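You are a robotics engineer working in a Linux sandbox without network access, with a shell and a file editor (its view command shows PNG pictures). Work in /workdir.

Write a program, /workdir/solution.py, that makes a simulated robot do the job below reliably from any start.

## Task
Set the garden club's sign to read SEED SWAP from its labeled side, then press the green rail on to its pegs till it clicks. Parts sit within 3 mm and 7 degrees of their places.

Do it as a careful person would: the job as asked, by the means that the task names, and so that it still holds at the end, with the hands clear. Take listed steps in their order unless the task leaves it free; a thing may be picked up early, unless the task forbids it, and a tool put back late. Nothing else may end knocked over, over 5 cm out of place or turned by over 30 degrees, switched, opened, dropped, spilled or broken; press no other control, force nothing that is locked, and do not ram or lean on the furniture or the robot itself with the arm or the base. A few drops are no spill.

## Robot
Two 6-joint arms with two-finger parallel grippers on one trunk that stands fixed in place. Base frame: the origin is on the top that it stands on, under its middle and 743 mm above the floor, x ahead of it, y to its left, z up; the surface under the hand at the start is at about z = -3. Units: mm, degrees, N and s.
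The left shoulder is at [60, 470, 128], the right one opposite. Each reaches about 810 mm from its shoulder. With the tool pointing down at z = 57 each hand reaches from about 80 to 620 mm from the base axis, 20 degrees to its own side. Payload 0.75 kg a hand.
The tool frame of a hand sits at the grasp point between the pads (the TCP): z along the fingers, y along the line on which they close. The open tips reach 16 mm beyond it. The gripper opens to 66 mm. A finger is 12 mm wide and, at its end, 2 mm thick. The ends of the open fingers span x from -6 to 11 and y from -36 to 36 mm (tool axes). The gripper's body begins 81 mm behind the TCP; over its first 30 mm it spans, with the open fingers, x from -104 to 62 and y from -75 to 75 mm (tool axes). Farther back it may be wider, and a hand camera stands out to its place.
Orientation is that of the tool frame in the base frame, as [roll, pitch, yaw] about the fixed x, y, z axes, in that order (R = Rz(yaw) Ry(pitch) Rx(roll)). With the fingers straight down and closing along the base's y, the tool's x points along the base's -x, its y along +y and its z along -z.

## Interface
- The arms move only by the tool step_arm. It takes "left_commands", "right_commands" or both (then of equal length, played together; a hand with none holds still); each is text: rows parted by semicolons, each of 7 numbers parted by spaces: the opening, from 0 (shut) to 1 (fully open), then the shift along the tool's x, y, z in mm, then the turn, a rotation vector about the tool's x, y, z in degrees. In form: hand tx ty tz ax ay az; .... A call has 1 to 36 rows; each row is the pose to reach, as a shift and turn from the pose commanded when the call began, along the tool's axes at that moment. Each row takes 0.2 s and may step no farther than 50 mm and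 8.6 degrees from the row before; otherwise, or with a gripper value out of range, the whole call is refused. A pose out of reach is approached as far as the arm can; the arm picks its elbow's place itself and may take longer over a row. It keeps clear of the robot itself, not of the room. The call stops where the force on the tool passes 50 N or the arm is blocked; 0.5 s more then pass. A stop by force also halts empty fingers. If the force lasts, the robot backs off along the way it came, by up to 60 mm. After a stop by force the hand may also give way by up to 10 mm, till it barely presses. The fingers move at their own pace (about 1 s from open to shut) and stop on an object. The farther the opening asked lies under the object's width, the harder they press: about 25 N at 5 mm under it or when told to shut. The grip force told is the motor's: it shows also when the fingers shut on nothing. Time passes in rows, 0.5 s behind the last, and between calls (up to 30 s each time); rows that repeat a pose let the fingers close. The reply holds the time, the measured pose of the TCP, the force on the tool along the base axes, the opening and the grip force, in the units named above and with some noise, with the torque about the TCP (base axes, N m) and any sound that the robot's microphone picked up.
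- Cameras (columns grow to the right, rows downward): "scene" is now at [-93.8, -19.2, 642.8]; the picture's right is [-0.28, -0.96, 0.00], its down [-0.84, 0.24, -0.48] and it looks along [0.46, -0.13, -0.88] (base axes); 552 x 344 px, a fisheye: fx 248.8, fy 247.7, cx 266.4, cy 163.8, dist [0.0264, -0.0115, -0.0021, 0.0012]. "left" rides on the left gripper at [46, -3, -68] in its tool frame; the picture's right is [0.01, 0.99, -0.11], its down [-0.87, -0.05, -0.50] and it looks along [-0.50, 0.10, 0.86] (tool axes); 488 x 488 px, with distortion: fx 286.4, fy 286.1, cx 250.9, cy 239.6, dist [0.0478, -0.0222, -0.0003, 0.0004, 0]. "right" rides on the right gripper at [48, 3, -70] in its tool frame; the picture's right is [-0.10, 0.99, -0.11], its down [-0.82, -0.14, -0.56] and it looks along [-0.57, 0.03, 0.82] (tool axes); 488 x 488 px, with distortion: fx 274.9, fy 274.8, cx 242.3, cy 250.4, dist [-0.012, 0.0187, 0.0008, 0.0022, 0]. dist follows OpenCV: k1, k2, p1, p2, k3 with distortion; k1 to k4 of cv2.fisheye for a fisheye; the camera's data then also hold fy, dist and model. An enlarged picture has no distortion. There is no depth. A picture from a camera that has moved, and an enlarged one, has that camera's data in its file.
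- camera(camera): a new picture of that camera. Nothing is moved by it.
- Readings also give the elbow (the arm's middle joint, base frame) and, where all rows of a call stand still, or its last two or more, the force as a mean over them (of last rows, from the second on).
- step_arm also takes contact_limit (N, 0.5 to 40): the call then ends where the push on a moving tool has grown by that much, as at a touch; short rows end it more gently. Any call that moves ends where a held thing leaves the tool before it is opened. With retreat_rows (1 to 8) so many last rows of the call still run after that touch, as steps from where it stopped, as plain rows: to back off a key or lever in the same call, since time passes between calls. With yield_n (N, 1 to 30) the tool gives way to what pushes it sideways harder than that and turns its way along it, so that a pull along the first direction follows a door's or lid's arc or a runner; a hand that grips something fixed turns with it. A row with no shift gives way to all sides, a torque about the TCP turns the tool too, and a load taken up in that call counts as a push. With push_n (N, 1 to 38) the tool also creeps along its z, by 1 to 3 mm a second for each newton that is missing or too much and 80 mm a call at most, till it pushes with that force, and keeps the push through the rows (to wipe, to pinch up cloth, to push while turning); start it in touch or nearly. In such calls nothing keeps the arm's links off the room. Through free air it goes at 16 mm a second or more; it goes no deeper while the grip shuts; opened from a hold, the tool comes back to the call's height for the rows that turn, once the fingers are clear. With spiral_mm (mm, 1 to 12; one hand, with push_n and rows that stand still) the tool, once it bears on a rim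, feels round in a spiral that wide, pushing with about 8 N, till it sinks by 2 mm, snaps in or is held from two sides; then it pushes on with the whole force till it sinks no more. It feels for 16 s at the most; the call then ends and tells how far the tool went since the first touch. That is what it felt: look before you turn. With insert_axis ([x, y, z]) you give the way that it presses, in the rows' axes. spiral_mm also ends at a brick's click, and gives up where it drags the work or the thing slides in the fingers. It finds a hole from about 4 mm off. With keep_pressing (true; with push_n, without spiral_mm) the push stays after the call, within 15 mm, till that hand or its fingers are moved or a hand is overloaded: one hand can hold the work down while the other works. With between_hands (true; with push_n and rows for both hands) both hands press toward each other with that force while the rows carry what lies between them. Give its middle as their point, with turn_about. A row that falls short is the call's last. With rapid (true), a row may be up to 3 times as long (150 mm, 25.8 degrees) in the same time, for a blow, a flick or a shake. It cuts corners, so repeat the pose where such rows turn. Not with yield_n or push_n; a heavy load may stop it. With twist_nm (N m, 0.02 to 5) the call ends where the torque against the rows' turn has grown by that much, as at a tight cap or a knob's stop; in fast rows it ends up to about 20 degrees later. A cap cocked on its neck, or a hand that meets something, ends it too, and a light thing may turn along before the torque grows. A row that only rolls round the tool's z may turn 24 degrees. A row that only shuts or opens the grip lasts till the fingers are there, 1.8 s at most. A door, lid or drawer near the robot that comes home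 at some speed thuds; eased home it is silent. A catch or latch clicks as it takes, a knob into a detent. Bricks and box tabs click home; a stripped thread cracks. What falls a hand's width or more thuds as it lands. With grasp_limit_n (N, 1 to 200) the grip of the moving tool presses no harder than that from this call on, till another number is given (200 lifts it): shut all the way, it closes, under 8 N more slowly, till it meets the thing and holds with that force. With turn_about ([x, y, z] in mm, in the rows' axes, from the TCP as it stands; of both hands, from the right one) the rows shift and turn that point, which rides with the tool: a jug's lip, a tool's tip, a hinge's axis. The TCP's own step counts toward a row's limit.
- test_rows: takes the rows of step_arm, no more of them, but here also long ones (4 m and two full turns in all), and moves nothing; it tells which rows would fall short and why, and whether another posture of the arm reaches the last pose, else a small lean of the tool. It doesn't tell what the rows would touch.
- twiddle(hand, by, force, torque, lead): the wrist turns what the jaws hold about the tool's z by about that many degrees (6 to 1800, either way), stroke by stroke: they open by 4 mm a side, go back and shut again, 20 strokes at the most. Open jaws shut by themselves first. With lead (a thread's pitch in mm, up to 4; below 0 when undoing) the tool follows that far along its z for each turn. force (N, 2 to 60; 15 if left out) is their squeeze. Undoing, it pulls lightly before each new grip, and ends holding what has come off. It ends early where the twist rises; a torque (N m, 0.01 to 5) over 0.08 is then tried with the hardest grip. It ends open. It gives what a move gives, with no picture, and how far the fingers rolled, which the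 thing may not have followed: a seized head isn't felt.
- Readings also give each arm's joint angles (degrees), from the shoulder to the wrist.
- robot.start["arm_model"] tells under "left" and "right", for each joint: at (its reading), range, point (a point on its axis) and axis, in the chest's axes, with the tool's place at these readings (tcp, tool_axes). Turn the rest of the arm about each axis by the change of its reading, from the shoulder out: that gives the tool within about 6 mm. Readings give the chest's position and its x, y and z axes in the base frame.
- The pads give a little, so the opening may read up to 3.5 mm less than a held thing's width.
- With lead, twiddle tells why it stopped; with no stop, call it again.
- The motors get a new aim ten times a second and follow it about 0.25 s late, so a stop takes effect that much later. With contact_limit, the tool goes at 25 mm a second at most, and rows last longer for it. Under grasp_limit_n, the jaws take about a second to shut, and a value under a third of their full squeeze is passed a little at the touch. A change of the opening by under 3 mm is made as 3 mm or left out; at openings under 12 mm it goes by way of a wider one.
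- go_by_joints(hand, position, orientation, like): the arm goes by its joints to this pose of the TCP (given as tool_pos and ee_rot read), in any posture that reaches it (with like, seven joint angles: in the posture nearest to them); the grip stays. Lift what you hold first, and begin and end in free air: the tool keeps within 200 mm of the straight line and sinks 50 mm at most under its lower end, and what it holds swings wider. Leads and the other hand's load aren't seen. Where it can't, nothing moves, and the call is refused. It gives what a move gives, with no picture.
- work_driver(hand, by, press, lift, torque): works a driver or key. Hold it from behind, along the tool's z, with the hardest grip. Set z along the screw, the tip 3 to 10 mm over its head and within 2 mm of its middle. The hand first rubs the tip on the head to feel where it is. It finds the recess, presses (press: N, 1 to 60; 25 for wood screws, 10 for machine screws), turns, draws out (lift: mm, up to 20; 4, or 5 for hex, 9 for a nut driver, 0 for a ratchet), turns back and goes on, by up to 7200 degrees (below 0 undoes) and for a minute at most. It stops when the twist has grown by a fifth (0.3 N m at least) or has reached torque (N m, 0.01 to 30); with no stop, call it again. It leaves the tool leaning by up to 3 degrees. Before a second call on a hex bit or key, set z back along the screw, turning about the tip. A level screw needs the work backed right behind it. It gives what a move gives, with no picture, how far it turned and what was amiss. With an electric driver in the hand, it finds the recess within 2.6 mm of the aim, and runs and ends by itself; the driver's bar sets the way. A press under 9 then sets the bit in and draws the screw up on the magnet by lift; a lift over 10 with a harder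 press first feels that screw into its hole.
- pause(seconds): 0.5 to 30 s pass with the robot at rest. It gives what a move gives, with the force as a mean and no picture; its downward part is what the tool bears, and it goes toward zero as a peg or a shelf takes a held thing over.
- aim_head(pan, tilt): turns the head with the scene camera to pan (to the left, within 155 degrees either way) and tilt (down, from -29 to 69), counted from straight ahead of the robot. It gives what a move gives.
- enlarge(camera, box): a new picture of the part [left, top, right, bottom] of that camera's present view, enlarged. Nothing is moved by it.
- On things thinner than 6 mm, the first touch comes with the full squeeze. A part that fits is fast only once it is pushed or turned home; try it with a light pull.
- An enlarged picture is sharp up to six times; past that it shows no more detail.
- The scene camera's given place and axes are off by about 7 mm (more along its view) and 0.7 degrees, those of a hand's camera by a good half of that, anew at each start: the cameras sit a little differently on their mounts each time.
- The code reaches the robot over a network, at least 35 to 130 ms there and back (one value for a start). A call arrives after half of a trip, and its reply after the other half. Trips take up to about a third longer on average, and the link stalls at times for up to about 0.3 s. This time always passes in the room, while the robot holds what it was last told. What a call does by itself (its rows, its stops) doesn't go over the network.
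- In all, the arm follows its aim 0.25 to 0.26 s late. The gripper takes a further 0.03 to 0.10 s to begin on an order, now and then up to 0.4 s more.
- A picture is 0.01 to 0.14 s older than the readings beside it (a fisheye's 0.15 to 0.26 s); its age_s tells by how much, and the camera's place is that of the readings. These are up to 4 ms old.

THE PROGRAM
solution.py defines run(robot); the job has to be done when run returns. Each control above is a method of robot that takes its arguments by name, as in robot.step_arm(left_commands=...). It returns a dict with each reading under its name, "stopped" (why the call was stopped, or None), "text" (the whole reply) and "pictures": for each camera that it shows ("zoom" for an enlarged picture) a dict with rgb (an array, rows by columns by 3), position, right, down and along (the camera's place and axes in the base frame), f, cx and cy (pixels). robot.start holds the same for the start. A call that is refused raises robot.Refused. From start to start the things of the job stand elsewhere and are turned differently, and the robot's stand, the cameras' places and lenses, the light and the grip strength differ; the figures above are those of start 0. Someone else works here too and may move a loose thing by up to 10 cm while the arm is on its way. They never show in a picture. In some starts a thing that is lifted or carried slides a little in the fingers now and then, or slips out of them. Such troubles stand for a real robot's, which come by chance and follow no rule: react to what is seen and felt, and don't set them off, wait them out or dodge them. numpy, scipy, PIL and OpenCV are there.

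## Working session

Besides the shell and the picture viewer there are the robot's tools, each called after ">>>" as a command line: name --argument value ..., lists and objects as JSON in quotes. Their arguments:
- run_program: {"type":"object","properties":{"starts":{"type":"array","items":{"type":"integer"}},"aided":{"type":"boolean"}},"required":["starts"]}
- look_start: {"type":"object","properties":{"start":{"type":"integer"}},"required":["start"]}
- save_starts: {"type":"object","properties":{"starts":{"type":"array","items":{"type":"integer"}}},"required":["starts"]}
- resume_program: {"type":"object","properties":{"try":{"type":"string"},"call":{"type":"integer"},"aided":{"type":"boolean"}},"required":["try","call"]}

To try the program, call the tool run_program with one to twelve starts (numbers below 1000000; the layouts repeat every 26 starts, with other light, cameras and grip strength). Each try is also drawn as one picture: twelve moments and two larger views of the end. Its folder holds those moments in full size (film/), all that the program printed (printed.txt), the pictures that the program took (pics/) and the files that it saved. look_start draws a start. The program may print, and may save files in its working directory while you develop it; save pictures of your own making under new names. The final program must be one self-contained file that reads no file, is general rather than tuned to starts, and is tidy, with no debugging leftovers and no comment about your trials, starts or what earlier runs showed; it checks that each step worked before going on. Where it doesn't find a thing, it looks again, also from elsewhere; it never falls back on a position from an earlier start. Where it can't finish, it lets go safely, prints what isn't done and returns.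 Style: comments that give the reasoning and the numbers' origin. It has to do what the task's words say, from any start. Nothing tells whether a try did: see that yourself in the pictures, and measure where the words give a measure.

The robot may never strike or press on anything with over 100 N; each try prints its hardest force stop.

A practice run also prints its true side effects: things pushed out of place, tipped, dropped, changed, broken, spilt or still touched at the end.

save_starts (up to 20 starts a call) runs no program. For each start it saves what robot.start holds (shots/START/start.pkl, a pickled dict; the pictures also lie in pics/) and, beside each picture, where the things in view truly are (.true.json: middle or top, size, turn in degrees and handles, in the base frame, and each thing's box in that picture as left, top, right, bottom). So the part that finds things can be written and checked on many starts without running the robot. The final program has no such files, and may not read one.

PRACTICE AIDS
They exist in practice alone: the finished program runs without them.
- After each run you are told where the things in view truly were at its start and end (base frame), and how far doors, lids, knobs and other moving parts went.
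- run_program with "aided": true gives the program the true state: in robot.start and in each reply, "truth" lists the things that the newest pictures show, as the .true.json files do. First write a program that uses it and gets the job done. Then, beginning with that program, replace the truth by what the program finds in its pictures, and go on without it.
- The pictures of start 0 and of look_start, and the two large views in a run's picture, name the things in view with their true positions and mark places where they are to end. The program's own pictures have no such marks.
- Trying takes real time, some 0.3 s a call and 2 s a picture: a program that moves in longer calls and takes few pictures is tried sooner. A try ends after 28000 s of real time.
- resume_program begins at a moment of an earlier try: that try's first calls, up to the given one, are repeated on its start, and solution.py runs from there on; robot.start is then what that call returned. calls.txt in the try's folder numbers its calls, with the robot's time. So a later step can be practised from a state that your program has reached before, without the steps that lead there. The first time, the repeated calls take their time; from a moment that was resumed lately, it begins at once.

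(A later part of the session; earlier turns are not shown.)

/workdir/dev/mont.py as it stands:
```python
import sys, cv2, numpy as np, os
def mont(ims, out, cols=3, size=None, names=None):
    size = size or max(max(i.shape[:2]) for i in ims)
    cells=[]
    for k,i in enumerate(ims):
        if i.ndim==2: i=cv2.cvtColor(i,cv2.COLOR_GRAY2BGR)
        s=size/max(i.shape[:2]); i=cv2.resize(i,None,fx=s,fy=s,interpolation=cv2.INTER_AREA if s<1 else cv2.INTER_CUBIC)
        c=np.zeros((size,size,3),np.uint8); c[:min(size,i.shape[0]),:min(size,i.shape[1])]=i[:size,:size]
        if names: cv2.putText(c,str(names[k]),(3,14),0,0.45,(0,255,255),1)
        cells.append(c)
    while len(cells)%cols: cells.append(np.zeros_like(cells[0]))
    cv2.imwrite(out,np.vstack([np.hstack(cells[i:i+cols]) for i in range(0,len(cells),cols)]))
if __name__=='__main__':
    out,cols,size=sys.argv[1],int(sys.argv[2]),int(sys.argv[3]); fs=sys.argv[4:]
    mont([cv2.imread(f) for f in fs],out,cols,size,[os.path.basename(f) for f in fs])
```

```bash
cd /workdir && cat src/25_letters.py src/30_world.py src/50_plan.py
```

```text
# ------------------------------------------------------------------ reading
# The tiles' typeface in cells of 1.5 mm. B and R are here so that they are
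# not taken for a D, E or P.
LETTERS = "ABDEPRSW"
TYPEFACE = """
....####.... .#######.... .#######.... ..########.. .########... .#######.... ...#####.... .##.....##....###.
....####.... .#########.. .#########.. ..########.. .#########.. .#########.. ..########.. .###....###...###.
....####.... .##########. .##########. ..########.. .##########. .#########.. .#########.. .###...####...###.
....####.... .###...####. .###...####. ..###....... .###...####. .###...####. .###...####. .###...####...###.
...######... .###....###. .###....###. ..###....... .###....###. .###....###. .###...####. .###...####...###.
...######... .###....###. .###....###. ..###....... .###....###. .###....###. .###....###. ..###..####..###..
...######... .###....###. .###....###. ..###....... .###....###. .###....###. .####....... ..###..#####.###..
...######... .###...####. .###....###. ..####...... .###...####. .###...####. .#####...... ..###.######.###..
..#######... .#########.. .###....###. ..#######... .##########. .#########.. ..#####..... ..###.######.###..
..####.###.. .#########.. .###....###. ..#######... .#########.. .#########.. ...#####.... ..###.##########..
..###..###.. .##########. .###....###. ..#######... .########... .########... ....#####... ..#######.######..
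..###..###.. .###...####. .###....###. ..####...... .####....... .###..###... .....#####.. ...#####..#####...
..########.. .###....###. .###....###. ..###....... .###........ .###..###... ......#####. ...#####..#####...
.##########. .###....###. .###....###. ..###....... .###........ .###..####.. ..##...####. ...#####..#####...
.##########. .###....###. .###....###. ..###....... .###........ .###...###.. .###....###. ...#####..#####...
.####..####. .###....###. .###....###. ..###....... .###........ .###...###.. .###....###. ...#####...####...
.###....###. .###....###. .###...####. ..####...... .###........ .###...####. .####..####. ...####....####...
.###....###. .##########. .#########.. ..########.. .###........ .###...####. ..#########. ....###....###....
####....#### .#########.. .#########.. ..########.. .###........ .###....###. ..########.. ....###....###....
.##.....#### .########... .#######.... ..########.. .###........ .###....###. ....#####... ....###.....##....
"""
CELL = 1.5
LETTER_MIDDLE = 38.7      # its height on a tile


def glyph(letter):
    """A letter's ink, 24 by 20 cells, blurred like a picture of it."""
    ink = np.array([[c == "#" for c in row] for row in TYPEFACE.split()[LETTERS.index(letter)::len(LETTERS)]])
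    margin = (20 - ink.shape[1]) // 2
    return cv2.GaussianBlur(np.pad(ink * 1.0, ((2, 2), (margin, margin))), (0, 0), 0.7)


def in_sight(view, bodies, points):
    rays = points - view.eye
    free = cast(bodies, view.eye, rays / norm(rays)[:, None])[0] > norm(rays) - 0.5
    return free & view.shows(view.project(points)[0])


def read_face(view, bodies, tile, back):
    """How well a face's likeliest letter matches (0 to 1), and that letter.
    A blank or hidden face matches none."""
    down, across = np.mgrid[-11.5:12, -9.5:10].reshape(2, -1) * CELL
    face = tile.world @ pose(turn=(0, 0, 180 * back))
    cells = np.c_[across, np.full(len(down), -TILE[1] / 2), LETTER_MIDDLE - down]
    if in_sight(view, bodies, apply(face, cells * tile.size)).mean() < 0.97:
        return 0.0, None
    shifts = np.array([[x, 0, z] for x in np.arange(-2.25, 2.3, 0.75) for z in np.arange(-3.75, 3.8, 0.75)])
    red = view.colours(apply(face, (cells + shifts[:, None]) * tile.size))[..., 0]     # green ink is darkest in red
    ink = 1 - red / red.mean(1, keepdims=True)
    glyphs = np.array([glyph(letter).ravel() for letter in LETTERS])
    glyphs = (glyphs - glyphs.mean(1, keepdims=True)) / glyphs.std(1, keepdims=True)
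    # A letter's contrast is about 0.35; the 0.08 keeps faint shading from matching.
    match = (ink @ glyphs.T / len(down) / np.hypot(ink.std(1, keepdims=True), 0.08)).max(0)
    return match.max(), LETTERS[match.argmax()]


def label_greenness(view, bodies, stand, back):
    """How much greener the middle of a side of the stand is than the wood
    next to it: the label is green and 150 mm long. None if that is hidden."""
    x, z = np.mgrid[-140:141:4, 10:20:2].reshape(2, -1)
    points = apply(stand.world, np.c_[x, np.full(len(x), STAND[1] / 2 * (1 if back else -1)), z] * stand.size)
    seen, green = in_sight(view, bodies, points), tints(view.colours(points))[2]
    middle, ends = seen & (np.abs(x) < 65), seen & (np.abs(x) > 85)
    if min(middle.sum(), ends.sum()) < 25:
        return None
    return np.median(green[middle]) - np.median(green[ends])


# ------------------------------------------- the table, by the scene camera
class Trouble(Exception):
    """A step did not work; the message says which."""


TOP_Z = -3.0     # the model's table top. Hands find their true height over it in their own pictures.
AREA = ((40, 640), (-580, 580))     # the top in front of the robot, in x and y


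def enlarged(robot, name, lens, points, margin):
    """An undistorted picture round points given in the camera's frame."""
    radius = norm(points[:, :2]) + 1e-9
    angle = np.minimum(np.arctan2(radius, points[:, 2]), 1.4)
    reach = angle if lens.get("model") == "fisheye" else np.tan(angle)
    uv = points[:, :2] * (reach / radius)[:, None] * lens["f"] + [lens["cx"], lens["cy"]]
    size = np.array(lens["rgb"].shape[1::-1])
    low = np.clip(uv.min(0) - margin, 0, size - 60)
    high = np.clip(uv.max(0) + margin, low + 60, size)
    return robot.enlarge(camera=name, box=[int(v) for v in (*low, *high)])["pictures"]["zoom"]


def corners(*bodies):
    return np.array([body.point(*np.where(corner, high, low))
                     for body in bodies for low, high, _ in body.boxes for corner in np.ndindex(2, 2, 2)])


def sliding(mm, degrees):
    """The freedom of a thing that stays flat on what it stands on."""
    return [mm, mm, 0, 0, 0, degrees]


class World:
    """Where the stand, the holders, the tiles and the rail are."""

    def __init__(self, robot):
        self.robot = robot
        self.lens = robot.start["pictures"]["scene"]
        self.eye = Frame()
        self.stand, self.holders, self.rail = Rack(True), [Rack(False), Rack(False)], Rail()
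        self.racks = [self.stand] + self.holders
        self.tiles = []
        for holder in self.holders:
            for slot in range(len(holder.slots)):
                self.tiles.append(Tile(1.0))
                holder.take(self.tiles[-1], slot, False)
        self.bodies = self.racks + [self.rail] + self.tiles

    @property
    def scale(self):
        return self.stand.size

    def family(self, body):
        return [b for b in self.bodies if b.rides_on(body)]

    def picture(self, points, margin=8):
        return enlarged(self.robot, "scene", self.lens, apply(inv(self.eye.world), points), margin)

    def overview(self):
        (near, far), (right, left) = AREA
        middle = (near + far) / 2
        return View(self.picture(np.array([[near, 0, 0], [far, 0, 0], [middle, right, 0], [middle, left, 0]]), 0), self.eye)

    def close_view(self, body):
        return View(self.picture(corners(*self.family(body))), self.eye)

    def find_bar(self, view, body, known):
        """Puts a body where a bar of its colour and size shows best, apart from
        the known bodies. Returns how well it shows (0 to 1) and its length."""
        cell = 4.0
        xs, ys = (np.arange(low, high, cell) for low, high in AREA)
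        grid = np.stack(np.meshgrid(xs, ys, [TOP_Z + body.dims[2] / 2], indexing="ij"), -1)[:, :, 0]
        uv = view.project(grid)[0]
        taken = cast(known, view.eye, view.rays(uv.reshape(-1, 2)))[1].reshape(grid.shape[:2]) != TABLE
        plan = (lookup(view.maps()[body is self.rail], uv) * view.shows(uv) * ~taken).astype(np.float32)
        length, width = body.dims[0] * body.size, body.dims[1] * body.size + 8     # a side face shows too
        span = np.arange(-62, 63) * cell
        best = (-np.inf,)
        for yaw in np.radians(np.arange(-180, 0, 2)):
            along = np.abs(span[:, None] * np.cos(yaw) + span * np.sin(yaw)) - length / 2
            across = np.abs(span * np.cos(yaw) - span[:, None] * np.sin(yaw)) - width / 2
            outside = np.maximum(along, across)
            kernel = ((outside <= 0) - 0.5 * ((outside > 0) & (outside < 12))) / np.sum(outside <= 0)
            score = cv2.filter2D(plan, -1, kernel.astype(np.float32), borderType=cv2.BORDER_CONSTANT)
            best = max(best, (score.max(), yaw, score.argmax()))
        found = pose([*grid.reshape(-1, 3)[best[2], :2], TOP_Z], (0, 0, np.degrees(best[1])))
        # Both ends look alike: keep the way round that is nearer the last known one.
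        if found[:3, 0] @ body.world[:3, 0] < 0:
            found = found @ pose(turn=(0, 0, 180))
        body.parent, body.local = None, found
        spots = apply(inv(found), grid[plan > 0.5])
        spots = spots[(np.abs(spots[:, 1]) < width / 2) & (np.abs(spots[:, 0]) < 0.6 * length), 0]
        if len(spots) < 20:
            return 0.0, length
        ends = np.percentile(spots, [2, 98])
        if body is self.rail and np.ptp(ends) > 0.8 * length:
            body.local = found @ pose([ends.mean(), 0, 0])
        return best[0], np.ptp(ends) / 0.96

    def rescale(self, factor):
        """Enlarges all parts alike, each about its own place."""
        for body in self.bodies:
            body.size *= factor
            if body.parent is not None:
                body.local[:3, 3] *= factor

    def fit_with_camera(self, views, spread, reaches):
        """Fits all parts together with the camera's tilt and distance. A picture
        can't tell a nearer camera from larger parts, so the camera's given
        place is kept and the difference goes into the parts' scale."""
        place = self.eye.world[:3, 3]
        rig = Frame(pose([250, 0, TOP_Z]))
        self.eye.attach(rig)
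        free = {rig: [0, 0, 20, 0.5, 0.5, 0]}
        free.update({body: sliding(spread, spread / 3) for body in self.racks + [self.rail]})
        fit = Fit(views, self.bodies, free, reaches)
        self.eye.attach(None)
        seen_from = self.eye.local[:3, 3].copy()
        factor = (place[2] - TOP_Z) / (seen_from[2] - TOP_Z)
        self.rescale(factor)
        for frame in self.racks + [self.rail, self.eye]:
            frame.local[:3, 3] = place + (frame.local[:3, 3] - seen_from) * factor
        return fit

    def survey(self):
        """Finds all parts. The hands have to be out of the way."""
        for pan, tilt in ((0, 60), (10, 54), (-10, 66)):
            self.robot.aim_head(pan=pan, tilt=tilt)
            self.eye.local = camera_pose(self.robot.camera(camera="scene")["pictures"]["scene"])
            view = self.overview()
            known = []
            for body in [self.rail] + self.racks:
                body.local = pose(turn=(0, 0, -90))      # its -y side towards the robot
                _, length = self.find_bar(view, body, known)
                if body is self.rail:
                    self.rescale(np.clip(length / RAIL[0], 0.9, 1.1) / self.scale)
                known += self.family(body)
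            self.fit_with_camera([view], 10, (10, 6, 4, 3))
            views = [self.close_view(body) for body in self.racks + [self.rail]]
            fit = self.fit_with_camera(views, 4, (10, 6, 3, 3))
            if all(fit.support(*self.family(body))[0] > 0.6 for body in self.racks + [self.rail]):
                return views
        raise Trouble("the stand, the two holders and the rail were not all found")


# ------------------------------------------------------- which tile goes when
GRIP_DEPTH = 10.0      # pads' middle under a tile's top: the fingers cover its upper 27 mm
CLEAR_Z = 120.0        # what is carried passes 25 mm over the pegs
LEANS = {0: 0.0, 12: 0.05, -12: 0.15, 22: 1.2}     # lean of the hand in the tile's plane, and its cost

Place = namedtuple("Place", "rack slot")
# A side is +1 or -1: where along the rack's x the hand's camera is.
Move = namedtuple("Move", "arm lean source source_side target target_side")


def grip_pose(place, side, lean):
    """The tool's pose while it holds, by its faces, a tile that sits in a place."""
    rack, slot = place
    grip = pose([0, 0, TILE[2] * rack.size - GRIP_DEPTH]) @ pointing_down(90 - 90 * side, lean) @ pose(-PAD)
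    return rack.world @ rack.seat(slot) @ grip


def carrying_height(rack):
    """How far a tile has to rise from its seat to pass over everything."""
    return CLEAR_Z - TOP_Z - rack.floor * rack.size


class Planner:
    """Neither arm reaches everywhere, nor with its hand both ways round, so
    a tile may have to be put down in a free slot and be taken anew. A state
    tells for each tile its place's number and whether it faces backwards."""

    def __init__(self, world, arms):
        self.tiles = world.tiles
        self.places = [Place(rack, slot) for rack in world.racks for slot in range(len(rack.slots))]
        self.moves = [[] for _ in self.places]      # from each place: target, whether it turns the tile, cost, move
        for arm, (lean, cost) in product(arms, LEANS.items()):
            grips = [(k, side) for (k, place), side in product(enumerate(self.places), (1, -1))
                     if all(arm.reaches(raised(grip_pose(place, side, lean), z)) for z in (carrying_height(place.rack), 0))]
            for (a, side_a), (b, side_b) in product(grips, grips):
                move = Move(arm, lean, self.places[a], side_a, self.places[b], side_b)
                half_turn = side_a * side_b * (move.source.rack.world[:3, 0] @ move.target.rack.world[:3, 0]) < 0
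                self.moves[a].append((b, side_a != side_b, 1 + cost + 0.05 * half_turn, move))
        # Least cost between any two positions of one tile, were all slots free.
        self.distance = np.full((len(self.places), 2) * 2, 1e3)
        for a, turned in np.ndindex(self.distance.shape[:2]):
            for b, turns, cost, _ in self.moves[a] + [(a, False, 0, None)]:
                self.distance[a, turned, b, turned ^ turns] = min(cost, self.distance[a, turned, b, turned ^ turns])
        for k, turned in np.ndindex(self.distance.shape[:2]):
            self.distance = np.minimum(self.distance, self.distance[..., k, turned, None, None] + self.distance[k, turned])
        # Tiles of one letter may go to either of its slots; spare ones end where they began.
        self.groups = [([i for i, tile in enumerate(self.tiles) if tile.letter == letter],
                        tuple((slot, 0) for slot in range(len(TEXT)) if TEXT[slot] == letter)) for letter in sorted(set(TEXT))]
        self.groups += [([i], ((self.places.index(tile.home[:2]), int(tile.home[2])),))
                        for i, tile in enumerate(self.tiles) if tile.letter not in set(TEXT)]

    def plan(self, width=250):
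        """The cheapest moves that a beam search finds."""
        @lru_cache(None)
        def left_for(positions, goals):
            return min(sum(float(self.distance[p + g]) for p, g in zip(chosen, goals))
                       for chosen in permutations(positions, len(goals)))

        def left(state, groups):
            return sum(left_for(tuple(state[i] for i in members), goals) for members, goals in groups)

        start = tuple((self.places.index((tile.parent, tile.slot)), int(tile.turned)) for tile in self.tiles)
        beam = [(0.0, left(start, self.groups), start, [])]
        for _ in range(30):
            found = {}
            for spent, to_go, state, moves in beam:
                if to_go < 0.5:
                    return moves
                for group in self.groups:
                    others = to_go - left(state, [group])
                    for i in group[0]:
                        for after, cost, move in self.steps(state, i):
                            if spent + cost < found.get(after, (np.inf,))[0]:
                                found[after] = (spent + cost, others + left(after, [group]), after, moves + [move])
            beam = sorted(found.values(), key=lambda entry: entry[0] + 1.2 * entry[1])[:width]
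        raise Trouble("the arms can't bring every tile to its slot")

    def steps(self, state, i):
        source, turned = state[i]
        taken = {place for place, _ in state} - {source}
        for target, turns, cost, move in self.moves[source]:
            if target not in taken:
                # Within a word, a neighbour on the camera's side hides the slot's end.
                beside = target + move.target_side
                hidden = target < len(TEXT) and beside in taken and beside // 4 == target // 4
                yield state[:i] + ((target, turned ^ turns),) + state[i + 1:], cost + 0.4 * hidden, move
```

```bash
cd /workdir && cat src/60_tiles.py src/70_rail.py; cat dev/mk.sh dev/x2.py dev/hooks.py dev/hooks2.py dev/jr.py dev/t10.py dev/t7.py
```

```text
# ------------------------------------------------------------- moving a tile
# How far a tile may shift between the pads, which leave it free in its own plane only.
IN_HAND = [1.0, 0.3, 1.0, 0.5, 2.0, 0.5]


def note_letters(world, views):
    """Names the tiles whose letters show, and turns their frames to match."""
    for tile in world.tiles:
        match, letter, back = max((*read_face(view, world.bodies, tile, back), back) for view in views for back in (0, 1))
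        if match > 0.7:
            tile.letter = letter
            tile.parent.take(tile, tile.slot, tile.turned != back)


def look_from_behind(world, arm, rack, x=0.0):
    """A look at the faces that are turned away from the scene camera."""
    away = np.sign(rack.world[0, 1])
    for distance, lean in ((86, 25), (60, 20), (30, 15), (0, 10)):
        goal = pose(rack.point(x, away * distance, 195)) @ pointing_down(yaw_of(rack.world) + 90 * away, lean)
        if arm.reaches(goal):
            break
    arm.swing(goal)
    row = [rack.point(x + dx, 0, z) for dx in (-135, 135) for z in (20, 80)]
    return look(world, arm, rack, row, after_travel=True).views


def pick(world, arm, move):
    rack, slot = move.source
    tile = rack.tiles[slot]
    goal = grip_pose(move.source, move.source_side, move.lean)
    detail = corners(tile)
    arm.opening = OPEN
    arm.swing(raised(goal, carrying_height(rack)))
    look(world, arm, rack, after_travel=True)
    arm.opening = 30.0
    arm.move(raised(goal, 42))
    look(world, arm, rack)
    arm.move(goal, 10)
    for _ in range(4):
        look(world, arm, rack)
        off = gap(arm.pose, goal)
        dbg('pick off', rack.world[:3, :3].T @ off[:3], rack.world[:3, :3].T @ off[3:])
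        if abs(off[:3] @ rack.world[:3, 1]) < 0.7 and norm(off[:2]) < 2.5 and abs(off[5]) < 1:
            break
        arm.nudge(arm.pose[:3, 3], off[:3] * [1, 1, 0], off[5])
    arm.grip(0.0)
    dbg('width', arm.width)
    rack.tiles[slot] = None
    tile.attach(arm.hand)
    look(world, arm, rack, detail, loose={tile: [0.7, 0.7, 0.3, 0.5, 0.5, 1]})
    dbg('in hand', twist(inv(inv(goal) @ rack.world @ rack.seat(slot, tile.turned)) @ tile.local))
    arm.nudge(tile.point(0, 0, 0), 18 * UP, free=False)
    arm.move(raised(goal, carrying_height(rack)), 15)
    return tile


def place(world, arm, tile, move):
    rack, slot = move.target
    turned = tile.turned != (move.source_side != move.target_side)
    seat = rack.world @ rack.seat(slot, turned)
    depth = (rack.dims[2] - rack.floor) * rack.size
    detail = [apply(seat, [x, y, depth]) for x in (-30, 30) for y in (-15, 15)]

    def above(height):
        return raised(seat, height) @ inv(tile.local)

    arm.swing(above(carrying_height(rack)))
    look(world, arm, rack, after_travel=True, loose={tile: IN_HAND})
    arm.move(above(TILE[2] * rack.size + 10))
    look(world, arm, rack, loose={tile: IN_HAND})
    dbg('mid', twist(inv(seat) @ tile.world))
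    arm.move(above(depth + 7), 12)
    for _ in range(6):
        look(world, arm, rack, detail, loose={tile: IN_HAND})
        off = gap(tile.world, seat)
        dbg('low', twist(inv(seat) @ tile.world))
        if np.all(np.abs(off[:3] @ seat[:3, :2]) < [0.7, 0.5]) and abs(off[5]) < 0.8:
            break
        arm.nudge(tile.point(0, 0, 0), off[:3] * [1, 1, 0], off[5])
    arm.nudge(tile.point(0, 0, 0), (off[2] + 3) * UP, step=3, free=False)
    look(world, arm, rack, detail, loose={tile: IN_HAND})
    dbg('in', twist(inv(seat) @ tile.world), arm.reply[arm.name + '_wrist_force'])
    arm.grip(30.0)
    rack.take(tile, slot, turned)
    look(world, arm, rack, corners(tile), loose={tile: [0.5, 0.5, 5, 1, 1, 1]})
    dbg('seated', twist(inv(seat) @ tile.world))
    rack.take(tile, slot, turned)
    arm.move(raised(arm.pose, carrying_height(rack)))


# ------------------------------------------------------------------- the rail
RAIL_IN_HAND = [4.0, 0.3, 1.0, 1.0, 1.5, 0.4]
TIP_CLEARANCE = 3.5      # fingertips over the rail's underside


def rail_grip(x, side, lean):
    """The tool's pose in the rail's frame, with the fingers on its long sides."""
    return pose([x, 0, TIP_CLEARANCE]) @ pointing_down(90 - 90 * side, lean) @ pose(-TIP)


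def rail_seat(world):
    """The rail's pose on the posts; either end may go on either peg."""
    stand = world.stand
    turned = stand.world[:3, 0] @ world.rail.world[:3, 0] < 0
    return stand.world @ pose([0, 0, POST[2] * stand.size], (0, 0, 180 * turned))


def choose_rail_grip(world, arms):
    """The grip nearest to upright and to the middle with which one arm reaches both rail and stand."""
    options = sorted(product((0, -20, 20, -40, 40), (1, -1), (0, 12, -12, 24, -24)),
                     key=lambda option: abs(option[0]) + abs(option[2]))
    for option, arm in product(options, sorted(arms, key=lambda arm: -arm.side * world.stand.world[1, 3])):
        grip = rail_grip(*option)
        poses = (world.rail.world, raised(world.rail.world, 50), raised(rail_seat(world), 45))
        if all(arm.reaches(T @ grip) for T in poses):
            dbg('rail grip', arm.name, option)
            return arm, grip
    raise Trouble("no arm reaches both the rail and the stand")


def within_reach(arm, goal):
    """That pose, or one drawn towards the shoulder till the arm reaches it."""
    inwards = (arm.pivots[0] - goal[:3, 3]) * [1, 1, 0]
    for distance in range(0, 150, 10):
        drawn = pose(inwards / norm(inwards) * distance) @ goal
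        if arm.reaches(drawn):
            return drawn
    return goal


def end_views(world):
    """Close pictures of both posts by the scene camera. Enlargements agree
    with each other only to about 0.05 degrees, so each gets a frame of its own."""
    around = [[world.stand.point(end * x, y, z) for x in (150, 215) for y in (-30, 30) for z in (30, 125)] for end in (-1, 1)]
    views = [View(world.picture(points, 3), Frame(parent=world.eye)) for points in around]
    return views, {view.frame: [0, 0, 0, 0.08, 0.08, 0.05] for view in views}


def hole_offsets(world):
    """Where the lower ends of the two holes are, counted from the feet of their pegs."""
    holes = np.array([[-PEG_X, 0, 0], [PEG_X, 0, 0]]) * world.scale
    return apply(inv(rail_seat(world)) @ world.rail.world, holes) - holes


def look_at_rail(world, arm, reaches=(15, 8, 4, 3)):
    """The hand's camera tells the held rail's height and slope, the scene camera where its ends are."""
    views, free = end_views(world)
    free.update({arm.hand: [3, 3, 3, 0.7, 0.7, 0.7], world.rail: RAIL_IN_HAND})
    fit = Fit([arm.view()] + views, world.family(world.stand) + [world.rail], free, reaches)
    arm.seen_at(arm.pose)
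    dbg('rail', twist(inv(rail_seat(world)) @ world.rail.world), hole_offsets(world).round(1).tolist(), 'inhand', twist(world.rail.local)[:3], '%.2f %d' % fit.support(world.rail), '%.2f %d' % fit.support(world.stand), arm.reply[arm.name + '_wrist_force'])
    return fit


def pick_rail(world, arm, grip):
    rail = world.rail
    goal = rail.world @ grip
    arm.opening = OPEN
    arm.swing(within_reach(arm, raised(goal, 150)))
    look(world, arm, rail, after_travel=True)
    arm.opening = 48.0
    arm.move(raised(goal, 35))
    look(world, arm, rail)
    arm.move(goal, 8)
    for _ in range(4):
        look(world, arm, rail)
        off = gap(arm.pose, goal)
        dbg('pick off', rail.world[:3, :3].T @ off[:3], rail.world[:3, :3].T @ off[3:])
        if norm(off[:2]) < 2 and off[2] > -1.5 and abs(off[5]) < 1:
            break
        arm.nudge(apply(arm.pose, TIP), off[:3] * [1, 1, off[2] < -1], off[5])
    arm.grip(0.0)
    dbg('width', arm.width)
    look(world, arm, rail)
    rail.attach(arm.hand)
    arm.move(raised(arm.pose, 45), 8)
    arm.move(within_reach(arm, raised(goal, CLEAR_Z + 10)), 12)


def lower_rail(world, arm):
    rail = world.rail
    peg = (PEG_TOP - POST[2]) * world.scale

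    def above(height):
        return raised(rail_seat(world), height) @ inv(rail.local)

    arm.swing(above(45))
    look(world, arm, world.stand, after_travel=True)
    look_at_rail(world, arm, (30, 15, 8, 4, 3))
    arm.move(above(peg + 9), 8)
    for _ in range(25):
        look_at_rail(world, arm)
        holes, off = hole_offsets(world), gap(rail.world, rail_seat(world))
        caught = holes[:, 2] < peg - 4
        if caught.all():
            return
        if norm(holes[~caught, :2]).max() < 1.3:
            arm.nudge(rail.point(0, 0, 0), -max(3.0, holes[:, 2].min() - peg + 3) * UP, step=2.5, free=False)
        else:
            arm.nudge(rail.point(0, 0, 0), off[:3] * [1, 1, 0], off[5], free=holes[:, 2].min() > peg)
    raise Trouble("the rail didn't go on to both pegs")


def press_rail(world, arm):
    for _ in range(14):
        arm.send([arm.solve(raised(arm.forward(arm.aim)[0], -z), arm.aim) for z in (2, 4, 4)], free=False)
        force = arm.reply[arm.name + "_wrist_force"]
        dbg('press', force)
        if force[2] > 34:
            break
    look_at_rail(world, arm)
    arm.send(list(np.linspace(arm.aim, arm.angles, 5)), free=False)
    arm.grip(OPEN)
    arm.move(within_reach(arm, raised(arm.pose, 70)), 12)


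#!/bin/bash
# mk.sh [experiment.py] : practice build with logging hooks
cd /workdir; cat src/[0-8]*.py ${1:-src/90_run.py} dev/hooks.py > solution.py; [ -f dev/hooks2.py ] && cat dev/hooks2.py >> solution.py; python3 -c "import ast;ast.parse(open('solution.py').read())"
def run(robot):
    arms=[Arm(robot,'left'),Arm(robot,'right')]
    for a in arms:
        e=a.eye.local; dbg(a.calibrate(), twist(inv(e)@a.eye.local))
        a.go_to_rest()
    w=World(robot); views=w.survey()
    note_letters(w,views)
    if label_greenness(views[0],w.bodies,w.stand,0)<0.12: w.stand.local=w.stand.local@pose(turn=(0,0,180))
    dbg('scale',w.scale, _TR['sign stand']['size'][0]/420)
    for a in arms:
        h=max(w.holders,key=lambda h:h.local[1,3]*a.side)
        note_letters(w,look_from_behind(w,a,h)); a.swing(a.rest)
    for t in w.tiles: t.home=(t.parent,t.slot,t.turned)
    dbg([(t.letter,t.turned) for t in w.tiles])
    P=Planner(w,arms); last=None
    for m in P.plan():
        dbg('MOVE %s%s:%d%s>%d%s'%(m.arm.name[0],m.lean or '',P.places.index(m.source),' +-'[m.source_side],P.places.index(m.target),' +-'[m.target_side]))
        if last not in (None,m.arm): last.swing(last.rest)
        last=m.arm
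        place(w,m.arm,pick(w,m.arm,m),m)
    last.swing(last.rest)
    Fit([w.close_view(w.stand)],w.family(w.stand),{w.eye:[7,7,7,.7,.7,.7]})
    arm,grip=choose_rail_grip(w,arms)
    pick_rail(w,arm,grip); lower_rail(w,arm); press_rail(w,arm); arm.swing(arm.rest)


# ---- development hooks (not part of the final program)
import pickle as _pk, copy as _cp, time as _tm, traceback as _tb
np.set_printoptions(precision=2, suppress=True, linewidth=200)
_LOG = []; _N = [0, 0]; _TR = {}
def _draw(m, z=1.5):
    im=cv2.resize(m.view.rgb[...,::-1].clip(0,255).astype(np.uint8),None,fx=z,fy=z,interpolation=cv2.INTER_CUBIC)
    cs,_=cv2.findContours((cv2.resize(m.view.clear,None,fx=z,fy=z)>0.5).astype(np.uint8),cv2.RETR_LIST,cv2.CHAIN_APPROX_SIMPLE); cv2.drawContours(im,cs,-1,(255,128,0),1)
    uv=m.view.project(m.points())[0]; e=m.misses()
    for p,f,o,x in zip(uv,m.found,m.outline,e):
        if not (o or f): continue
        c=((0,255,0) if abs(x)<0.6 else (0,255,255) if abs(x)<1.5 else (255,0,255)) if f else (0,0,255)
        cv2.circle(im,tuple(int(round(k)) for k in np.clip(((p+.5)*z-.5)*16,-1e6,1e6)),14,c,-1,cv2.LINE_AA,4)
    return im
_view_init = View.__init__
def _vi(self, picture, frame):
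    _view_init(self, picture, frame); self.picture = picture; self.call = _N[0]
View.__init__ = _vi
def _state(f, frames):
    return dict(cls=type(f).__name__, local=f.local.copy(), size=f.size, parent=None if f.parent is None else frames.index(f.parent), stand=getattr(f,'is_stand',None))
_fit_init = Fit.__init__
def _fi(self, views, bodies, free, *a, **k):
    _fit_init(self, views, bodies, free, *a, **k)
    frames = list(bodies)
    for f in list(bodies) + [v.frame for v in views] + list(free):
        while f is not None:
            if f not in frames: frames.append(f)
            f = f.parent
    _LOG.append(('fit', _N[0], dict(frames=[_state(f, frames) for f in frames], n=len(bodies), free={frames.index(f): v for f, v in free.items()},
        views=[(v.call, frames.index(v.frame), np.packbits(v.clear > 0)) for v in views], support=self.support())))
    self._ims = [(m.view.call, _draw(m)) for m in self.matches]
    for c, im in self._ims: cv2.imwrite(f'fit_{c:03d}.jpg', im, [1, 85])
Fit.__init__ = _fi
class _Robot:
    def __init__(s, r): s._r = r; s.start = r.start; s.Refused = r.Refused
    def __getattr__(s, n):
        def call(**k):
            r = getattr(s._r, n)(**k); _N[0] += 1
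            keep = dict(r); keep['pictures'] = {c: dict(p, rgb=cv2.imencode('.png', p['rgb'])[1]) for c, p in r.get('pictures', {}).items()}
            _LOG.append((n, _N[0], k, keep))
            for t in r.get('truth', []): _TR[t['name']] = t
            if r.get('stopped'): print('  [%d] STOPPED' % _N[0], r['stopped'])
            for l in r['text'].split('\n'):
                if n in ('step_arm', 'pause', 'go_by_joints') and not l.startswith(('time', 'left_', 'right_', 'chest', 'head', 'left joints', 'right joints')): print('  [%d] >>' % _N[0], l)
            return r
        return call
def dbg(*a): print('[%d]' % _N[0], *[' '.join(str(x).split()).replace('[ ','[').replace('. ',' ').replace(' ]',']') for x in a])
_run = run
def run(robot):
    _LOG.append(('start', 0, {}, robot.start)); t0 = _tm.process_time()
    try: _run(_Robot(robot))
    except Exception as e: print('CRASH', repr(e), [(f.name, f.lineno) for f in _tb.extract_tb(e.__traceback__)])
    finally:
        _pk.dump(_LOG, open('log.pkl', 'wb')); print('cpu %.0f s' % (_tm.process_time() - t0) + ' ' * 2500 + '.')
_look = look
def look(world, arm, anchor, *a, **k):
    T0 = arm.pose; L = {b: b.local for b in k.get('loose') or {}}; n = len(_LOG)
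    try: fit = _look(world, arm, anchor, *a, **k)
    except Trouble as e:
        dbg('LOOK FAILED', e, [round(float(e[2]['support'][0]), 2) for e in _LOG[n:] if e[0] == 'fit']); raise
    _LOG.append(('look', -_N[0], dict(arm=arm.name, angles=arm.angles.copy(), before=T0, after=arm.pose, anchor=world.bodies.index(anchor))))
    for c, im in fit._ims: cv2.imwrite(f'fit_{c:03d}.jpg', im, [1, 85])
    dbg('    look', arm.name[0], gap(T0, arm.pose).round(1), '%.2f %d' % fit.support(*world.family(anchor)), 'x%d' % sum(e[0] == 'fit' for e in _LOG[n:]),
        *['%s %.2f %d' % (twist(inv(L[b]) @ b.local).round(1), *fit.support(b)) for b in L])
    return fit
# truth watch: report things that move on their own
_LAST = {}
_getattr = _Robot.__getattr__
def _ga(s, n):
    f = _getattr(s, n)
    def call(**k):
        r = f(**k)
        for t in r.get('truth', []):
            if 'tile' in t['name'] or (t['name'] == 'top rail' and t['centre'][2] > 14): continue
            key = t['name'] + (str(t['centre'][1] > 0) if 'holder' in t['name'] else '')
            v = np.array([*t['centre'], t['yaw']])
            if key in _LAST and np.abs(v - _LAST[key]).max() > 1.5: dbg('TRUTH MOVED', key, _LAST[key], v); _LAST[key] = v
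            _LAST.setdefault(key, v)
        return r
    return call
_Robot.__getattr__ = _ga
from vt import *
import sys
class R: pass
def track(run):
    calls,fits=load(run); r=R(); r.start=calls[0][3]; arms={n:Arm(r,n) for n in ('left','right')}; out=[]
    for n in sorted(k for k in calls if k>0):
        name,_,k,rep=calls[n]
        if name=='go_by_joints':
            a=arms[k['hand']]; T=pose(k['position']); T[:3,:3]=Rotation.from_euler('xyz',k['orientation'],degrees=True).as_matrix(); a.aim=a.solve(T,np.array(k['like'])[JOINTS]); a.angles=a.read(rep)
        if name=='step_arm':
            for h,a in arms.items():
                if h+'_commands' in k:
                    T0=a.forward(a.aim)[0]; q0=a.aim; r0=a.angles
                    rows=[[float(x) for x in row.split()] for row in k[h+'_commands'].split(';')]
                    for row in rows: a.aim=a.solve(T0@pose(row[1:4],row[4:]),a.aim)
                    a.angles=a.read(rep); out.append((n,h,len(rows),a.aim-q0,a.angles-r0,a.aim-a.angles,a.angles,rep['time']))
    return out
if __name__=='__main__':
    for n,h,k,da,dq,lag,q,t in track(sys.argv[1]):
        if int(sys.argv[2])<=n<=int(sys.argv[3]): print(n,h[0],'%2d'%k,'daim',' '.join('%6.2f'%x for x in da),'| dq',' '.join('%6.2f'%x for x in dq),'| lag',' '.join('%5.2f'%x for x in lag),'|',q.round().astype(int))
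from jr import *
import sys
for run in sys.argv[1:]:
    T=track(run); calls,_=load(run)
    nr=int([l for l in open(f'../runs/{run}/printed.txt') if 'rail grip' in l or 'cpu' in l][0].replace('cpu','[9999]').split(']')[0][1:])
    for h in ('left','right'):
        D=[t for t in T if t[1]==h and t[0]<nr]
        dq=np.array([t[4] for t in D]); lag=np.array([t[5] for t in D]); k=np.array([t[2] for t in D]); out=''
        for j in range(6):
            out+=' |'
            for sg in (1,-1):
                s=(sg*dq[:,j]>.25)&(k<12)
                out+=' %5.2f~%.2f'%(np.median(lag[s,j]),1.48*np.median(abs(lag[s,j]-np.median(lag[s,j])))) if s.sum()>1 else '           '
        print(run[4:],h[0],out)
from vt import *
class R: pass
for s in range(16):
    r=R(); r.start=pickle.load(open(f'../shots/{s}/start.pkl','rb'))
    th=json.load(open(f'../shots/{s}/pics/000_scene.true.json'))['things']
    B=true_world(th); arms=[Arm(r,'left'),Arm(r,'right')]
    w=R(); w.racks=B[:3]; w.tiles=B[4:]
    tl=[x for x in th if 'tile' in x['name']]
    if len(tl)<10: print(s,'hidden'); continue
    for t in w.tiles:
        tt=min(tl,key=lambda x:norm(np.array(x['centre'])-t.point(0,0,32))); t.letter=tt['name'][7].upper()
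        t.parent.take(t,t.slot,bool(np.cos(np.radians(tt['yaw']-yaw_of(t.world)))<0)); t.home=(t.parent,t.slot,t.turned)
    t0=time.time(); P=Planner(w,arms); t1=time.time()
    try: M=P.plan()
    except Trouble as e: print(s,e); continue
    vis=[]
    for a in arms:
        ok=[l for l in range(0,36,2) for c in [apply(inv(pointing_down(0,l)@pose(-PAD)@a.eye.local),[25,0,-54])] if c[1]/c[2]*a.lens['f']+a.lens['cy']>5]; vis.append(max(ok))
    print(s,vis,'%.1f %.1f'%(t1-t0,time.time()-t1),len(M),' '.join('%s%s:%d%s>%d%s'%(m.arm.name[0],m.lean or '',P.places.index(m.source),' +-'[m.source_side],P.places.index(m.target),' +-'[m.target_side]) for m in M))
print(arms[1].axes)
```

```bash
cd /workdir && ls runs/010_start1 | head -20; ls runs/010_start1 | grep -v fit_ ; cat dev/vt.py; ls runs/*.png 2>/dev/null; sed -n 1,70p runs/010_start1/printed.txt | cut -c1-200
```

```text
calls.txt
film
film.png
fit_001.jpg
fit_003.jpg
fit_007.jpg
fit_008.jpg
fit_009.jpg
fit_010.jpg
fit_011.jpg
fit_013.jpg
fit_014.jpg
fit_017.jpg
fit_018.jpg
fit_021.jpg
fit_023.jpg
fit_025.jpg
fit_027.jpg
fit_029.jpg
fit_030.jpg
calls.txt
film
film.png
log.pkl
pics
printed.txt
solution.py
import glob,pickle,json,time
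exec(''.join(open(f).read() for f in sorted(glob.glob('/workdir/src/[1-8]*.py'))))
from mont import mont
np.set_printoptions(precision=2,suppress=True,linewidth=200)
def undist(p):
    if 'dist' not in p: return p
    p=dict(p); K=np.array([[p['f'],0,p['cx']],[0,p['fy'],p['cy']],[0,0,1]]); K2=K.copy(); K2[1,1]=K[0,0]
    p['rgb']=cv2.undistort(p['rgb'],K,p['dist'],None,K2); del p['dist']; return p
def draw(m,z=2):
    im=cv2.resize(m.view.rgb[...,::-1].clip(0,255).astype(np.uint8),None,fx=z,fy=z,interpolation=cv2.INTER_CUBIC)
    cs,_=cv2.findContours((cv2.resize(m.view.clear,None,fx=z,fy=z)>0.5).astype(np.uint8),cv2.RETR_LIST,cv2.CHAIN_APPROX_SIMPLE); cv2.drawContours(im,cs,-1,(255,128,0),1)
    uv=m.view.project(m.points())[0]; e=m.misses()
    for p,f,o,x in zip(uv,m.found,m.outline,e):
        if not (o or f): continue
        c=((0,255,0) if abs(x)<0.6 else (0,255,255) if abs(x)<1.5 else (255,0,255)) if f else (0,0,255)
        cv2.circle(im,tuple(int(round(k)) for k in ((p+.5)*z-.5)*16),16,c,-1,cv2.LINE_AA,4)
    return im
def tool(r,h):
    T=pose(r[h+'_tool_pos']); T[:3,:3]=Rotation.from_euler('xyz',r[h+'_ee_rot'],degrees=True).as_matrix(); return T
def true_world(th):
    s=np.mean([t['size'][0]/{'sign stand':420,'top rail':420,'letter holder':290}[t['name']] for t in th if 'tile' not in t['name']])
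    z0=np.mean([t['foot_top_z'][0] for t in th if 'tile' not in t['name']]); B=[]
    for t in th:
        if 'tile' in t['name']: continue
        b=Rail() if 'rail' in t['name'] else Rack('stand' in t['name']); b.size=s; b.local=pose([*t['centre'][:2],z0],[0,0,t['yaw']]); B.append(b)
    B.sort(key=lambda b:(isinstance(b,Rail),not getattr(b,'is_stand',0),-b.local[1,3]))
    for h in B[1:3]:
        for k in range(5):
            t=Tile(s); h.take(t,k,False); B.append(t)
    return B
def load(run):
    L=pickle.load(open(f'/workdir/runs/{run}/log.pkl','rb'))
    return {e[1]:e for e in L if e[0]!='fit'},[e for e in L if e[0]=='fit']
def getpic(calls,n):
    p=dict(list(calls[n][3]['pictures'].values())[0]); p['rgb']=cv2.imdecode(p['rgb'],1); return p
def rebuild(calls,e):
    d=e[2]; fr=[]
    for f in d['frames']:
        b={'Rack':lambda:Rack(f['stand']),'Tile':lambda:Tile(1),'Rail':Rail,'Frame':Frame}[f['cls']](); b.local=f['local'].copy(); b.size=f['size']; fr.append(b)
    for b,f in zip(fr,d['frames']):
        b.parent=None if f['parent'] is None else fr[f['parent']]
        if isinstance(b,Tile) and isinstance(b.parent,Rack):
            b.slot=int(np.argmin(abs(np.array(b.parent.slots)*b.size-b.local[0,3]))); b.turned=b.local[0,0]<0; b.parent.tiles[b.slot]=b
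    views=[]
    for n,k,c in d['views']:
        v=View(getpic(calls,n),fr[k]); v.clear=np.unpackbits(c)[:v.clear.size].reshape(v.clear.shape).astype(np.float32); v.call=n; views.append(v)
    return views,fr[:d['n']],{fr[k]:v for k,v in d['free'].items()}
[1] True [2.41 -0.91 -0.3 -0.23 -0.47 -0.08]
[3] True [-2.28 -1.92 2.8 -0.33 -0.41 -0.55]
[11] scale 0.9429293619239407 0.9428571428571428
[14] look l [-4.1 -5.4 14.9 3.7 -3.7 -2.7] 0.60 154 x14
[18] look r [-3.6 -11.1 3.6 4.4 1.1 -1.7] 0.91 207 x1
[19] [('S', True), ('R', False), ('P', True), ('A', True), ('S', True), ('W', False), ('E', True), ('B', False), ('E', True), ('D', False)]
[19] MOVE r22:16+>2-
[21] look r [-9.8 -0.9 3 0.7 0.9 0] 1.00 76 x1
[23] look r [0.5 -0.8 1 -0 0 -0] 0.96 97 x1
[25] look r [1.2 -0.9 0.4 0.1 -0.1 -0.3] 0.99 81 x1
[25] pick off [-1.64 -1.24 -0.97] [-0.14 -0.08 0.46]
[27] look r [1.2 -0.6 -0.3 -0 0.1 -0.1] 0.99 80 x1
[27] pick off [-1.57 -0.15 2.47] [0.15 0.07 -0.01]
[28] width 6.5
[30] look r [1.8 -0.4 -0.3 -0 -0.1 -0.2] 0.95 70 x1 [0.4 0.7 0.5 -0.2 0.2 -0.4] 0.93 16
[30] in hand [-0.06 -0.12 2.26 -0.14 0.42 -0.48]
[32] TRUTH MOVED letter holderTrue [252 162 7 -85.] [252 160 7 -85.]
[34] look r [0.4 1.7 0.4 0.2 -0.1 0] 1.00 33 x1 [0.6 0.1 0.1 0.2 -0.5 -0.1] 1.00 18
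[36] look r [-0 -0.1 0.9 0.1 0.1 -0.1] 0.97 38 x1 [0.1 -0 -0.3 -0.1 0.2 0] 1.00 19
[36] mid [1.21 -0.68 71.76 -0.26 0.01 -0.14]
[39] look r [-0.3 -0.6 -0.5 -0.1 0.2 -0.3] 0.79 77 x3 [0.2 0.1 -0.1 0.1 0.1 -0.1] 1.00 34
[39] low [1.67 -0.01 22.24 0.15 0.42 -0.51]
[42] look r [0.9 0.3 -0.3 0 0.5 0] 0.88 86 x2 [-0 0 0.1 -0 -0 0] 1.00 34
[42] low [-0.17 1.04 20.69 -0.19 0.58 0.02]
[45] look r [-1.1 -0.3 -0.9 -0.1 -1 -0.1] 0.81 79 x3 [-0 0 0 0 -0 0.] 1.00 33
[45] low [0.73 -0.11 19.31 0.74 0.11 -0.09]
[48] look r [0 -0.4 0.1 -0 -0 -0.1] 0.79 77 x3 [-0 0 -0 0 0 0.] 1.00 34
[48] low [0.72 -0.11 19.32 0.82 0.16 -0.07]
[51] look r [0.1 -0.3 -0.2 -0.1 0 -0.1] 0.76 74 x3 [0 0 0 -0 -0 0.] 0.99 33
[51] low [0.75 -0.12 19.05 0.79 0.07 -0.04]
[54] look r [1.4 0.2 -0 0 0.9 -0.1] 0.85 79 x3 [-0 0 -0 -0 0 0.] 1.00 34
[54] low [-0.38 0.78 18.79 0.04 0.38 -0.12]
[58] look r [-0.2 2.6 -0.5 -0.2 -0.2 -0.3] 0.79 58 x3 [-0.5 -0.1 0.1 -0.2 0.2 0.1] 0.99 24
[58] in [-2.48 -0.36 0.85 -0.98 -1.27 -0.05] [-1.4, -3.7, 2.7]
[61] look r [0.1 -0 0.1 -0.2 0.1 0.1] 0.90 162 x1 [-1.8 0.1 0.2 -0.2 -0.4 -0.1] 0.99 49
[61] seated [-1.8 0.09 0.15 -0.23 -0.39 -0.12]
[62] MOVE r12:17+>3+
[64] look r [2.9 -3 -2.1 0 -0.6 -0.3] 0.98 126 x1
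[66] look r [-0.5 0.2 0 -0 -0.1 -0] 0.93 103 x1
[68] look r [-0.8 -0.3 -0.3 0.1 -0.2 0.1] 0.98 84 x1
[68] pick off [-2.05 1.56 1.26] [-0.17 0.25 -0.11]
[70] look r [-0.6 0.1 -0.5 -0 0.1 0] 0.96 88 x1
[70] pick off [-0.21 0.73 4.13] [-0.26 -0.11 -0.05]
[72] look r [-0.5 0.2 -0.3 -0 0 0] 0.94 87 x1
[72] pick off [-0.2 0.72 4.13] [-0.25 -0.1 -0.05]
[74] look r [-0.5 0.2 -0.7 0 -0 0] 0.97 88 x1
[74] pick off [1.14 -0.13 4.91] [-0.51 -0.57 0.03]
[75] width 6.5
[77] look r [-0.6 0.6 -0.1 0.1 0.3 0.1] 0.94 72 x1 [0.7 -0.1 0.5 0.3 -0.3 0.2] 0.90 23
[77] in hand [1.97 -0.58 5.08 -0.12 -0.85 0.29]
[81] look r [-0.2 -1.6 1.3 0.2 0.2 0.1] 0.94 32 x1 [-0.4 0.1 0.3 -0 0.5 0.1] 0.75 14
[83] look r [-0.8 -0.2 -0.4 0.1 -0.1 -0] 0.97 28 x1 [-0 0.1 -0.3 0.1 -0.2 0.1] 0.95 17
[83] mid [0.01 0.38 71.8 0.69 0.14 0.04]
[86] look r [-1.1 0.4 -0.4 -0.1 -0.2 0] 0.80 49 x3 [0.1 0 0.7 0 0.5 0] 0.96 33
[86] low [-0.72 -0.71 21.21 0.29 0.39 -0.33]
[89] look r [-0.2 0.5 0 -0 0.1 0.1] 0.81 54 x3 [0 0 0.1 0 -0 -0] 0.93 29
[89] low [-0.21 -1.03 19.24 0.01 0.02 0.13]
[92] look r [-0.7 0.2 0 -0.1 0.1 0.1] 0.76 52 x3 [-0 0 0 0 0 -0.] 0.89 27
[92] low [-0.21 -1.01 19.24 0.02 0.01 0.13]
[95] look r [-0 0.6 -0.2 0.1 -0.1 0] 0.78 51 x3 [0 -0 0.1 -0 -0.1 -0] 0.90 27
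[95] low [-1.04 -0.42 18.69 0.08 0.17 0.23]
[98] look r [0.3 0.2 0 0.1 -0.1 0] 0.83 52 x3 [-0 0 -0 0 0 0.] 0.97 27
[98] low [-0.37 0.36 18.67 0.1 0.23 0.05]
[101] look r [1 0.1 0.7 0.1 0.8 -0.1] 0.87 54 x1 [-0 -0.1 -0.1 -0.2 0.1 -0.1] 0.94 28
[101] in [-2.87 3.4 14.05 -1.02 0.45 -0.41] [-6.3, -8.7, 24.5]
[104] look r [-0.8 -0.7 0.5 0.3 -0.7 -0.2] 0.67 101 x3 [-0.3 0.4 -0.4 -0.4 -0.6 0.5] 0.27 12
[104] seated [-0.27 0.36 -0.43 -0.36 -0.63 0.53]
[105] MOVE l:13+>17+
[108] look l [7.5 2.4 -16.1 1.6 5.5 0.7] 0.99 41 x1
[110] look l [-0.3 1.8 -0.6 0.5 0.1 0.3] 0.95 47 x1
```

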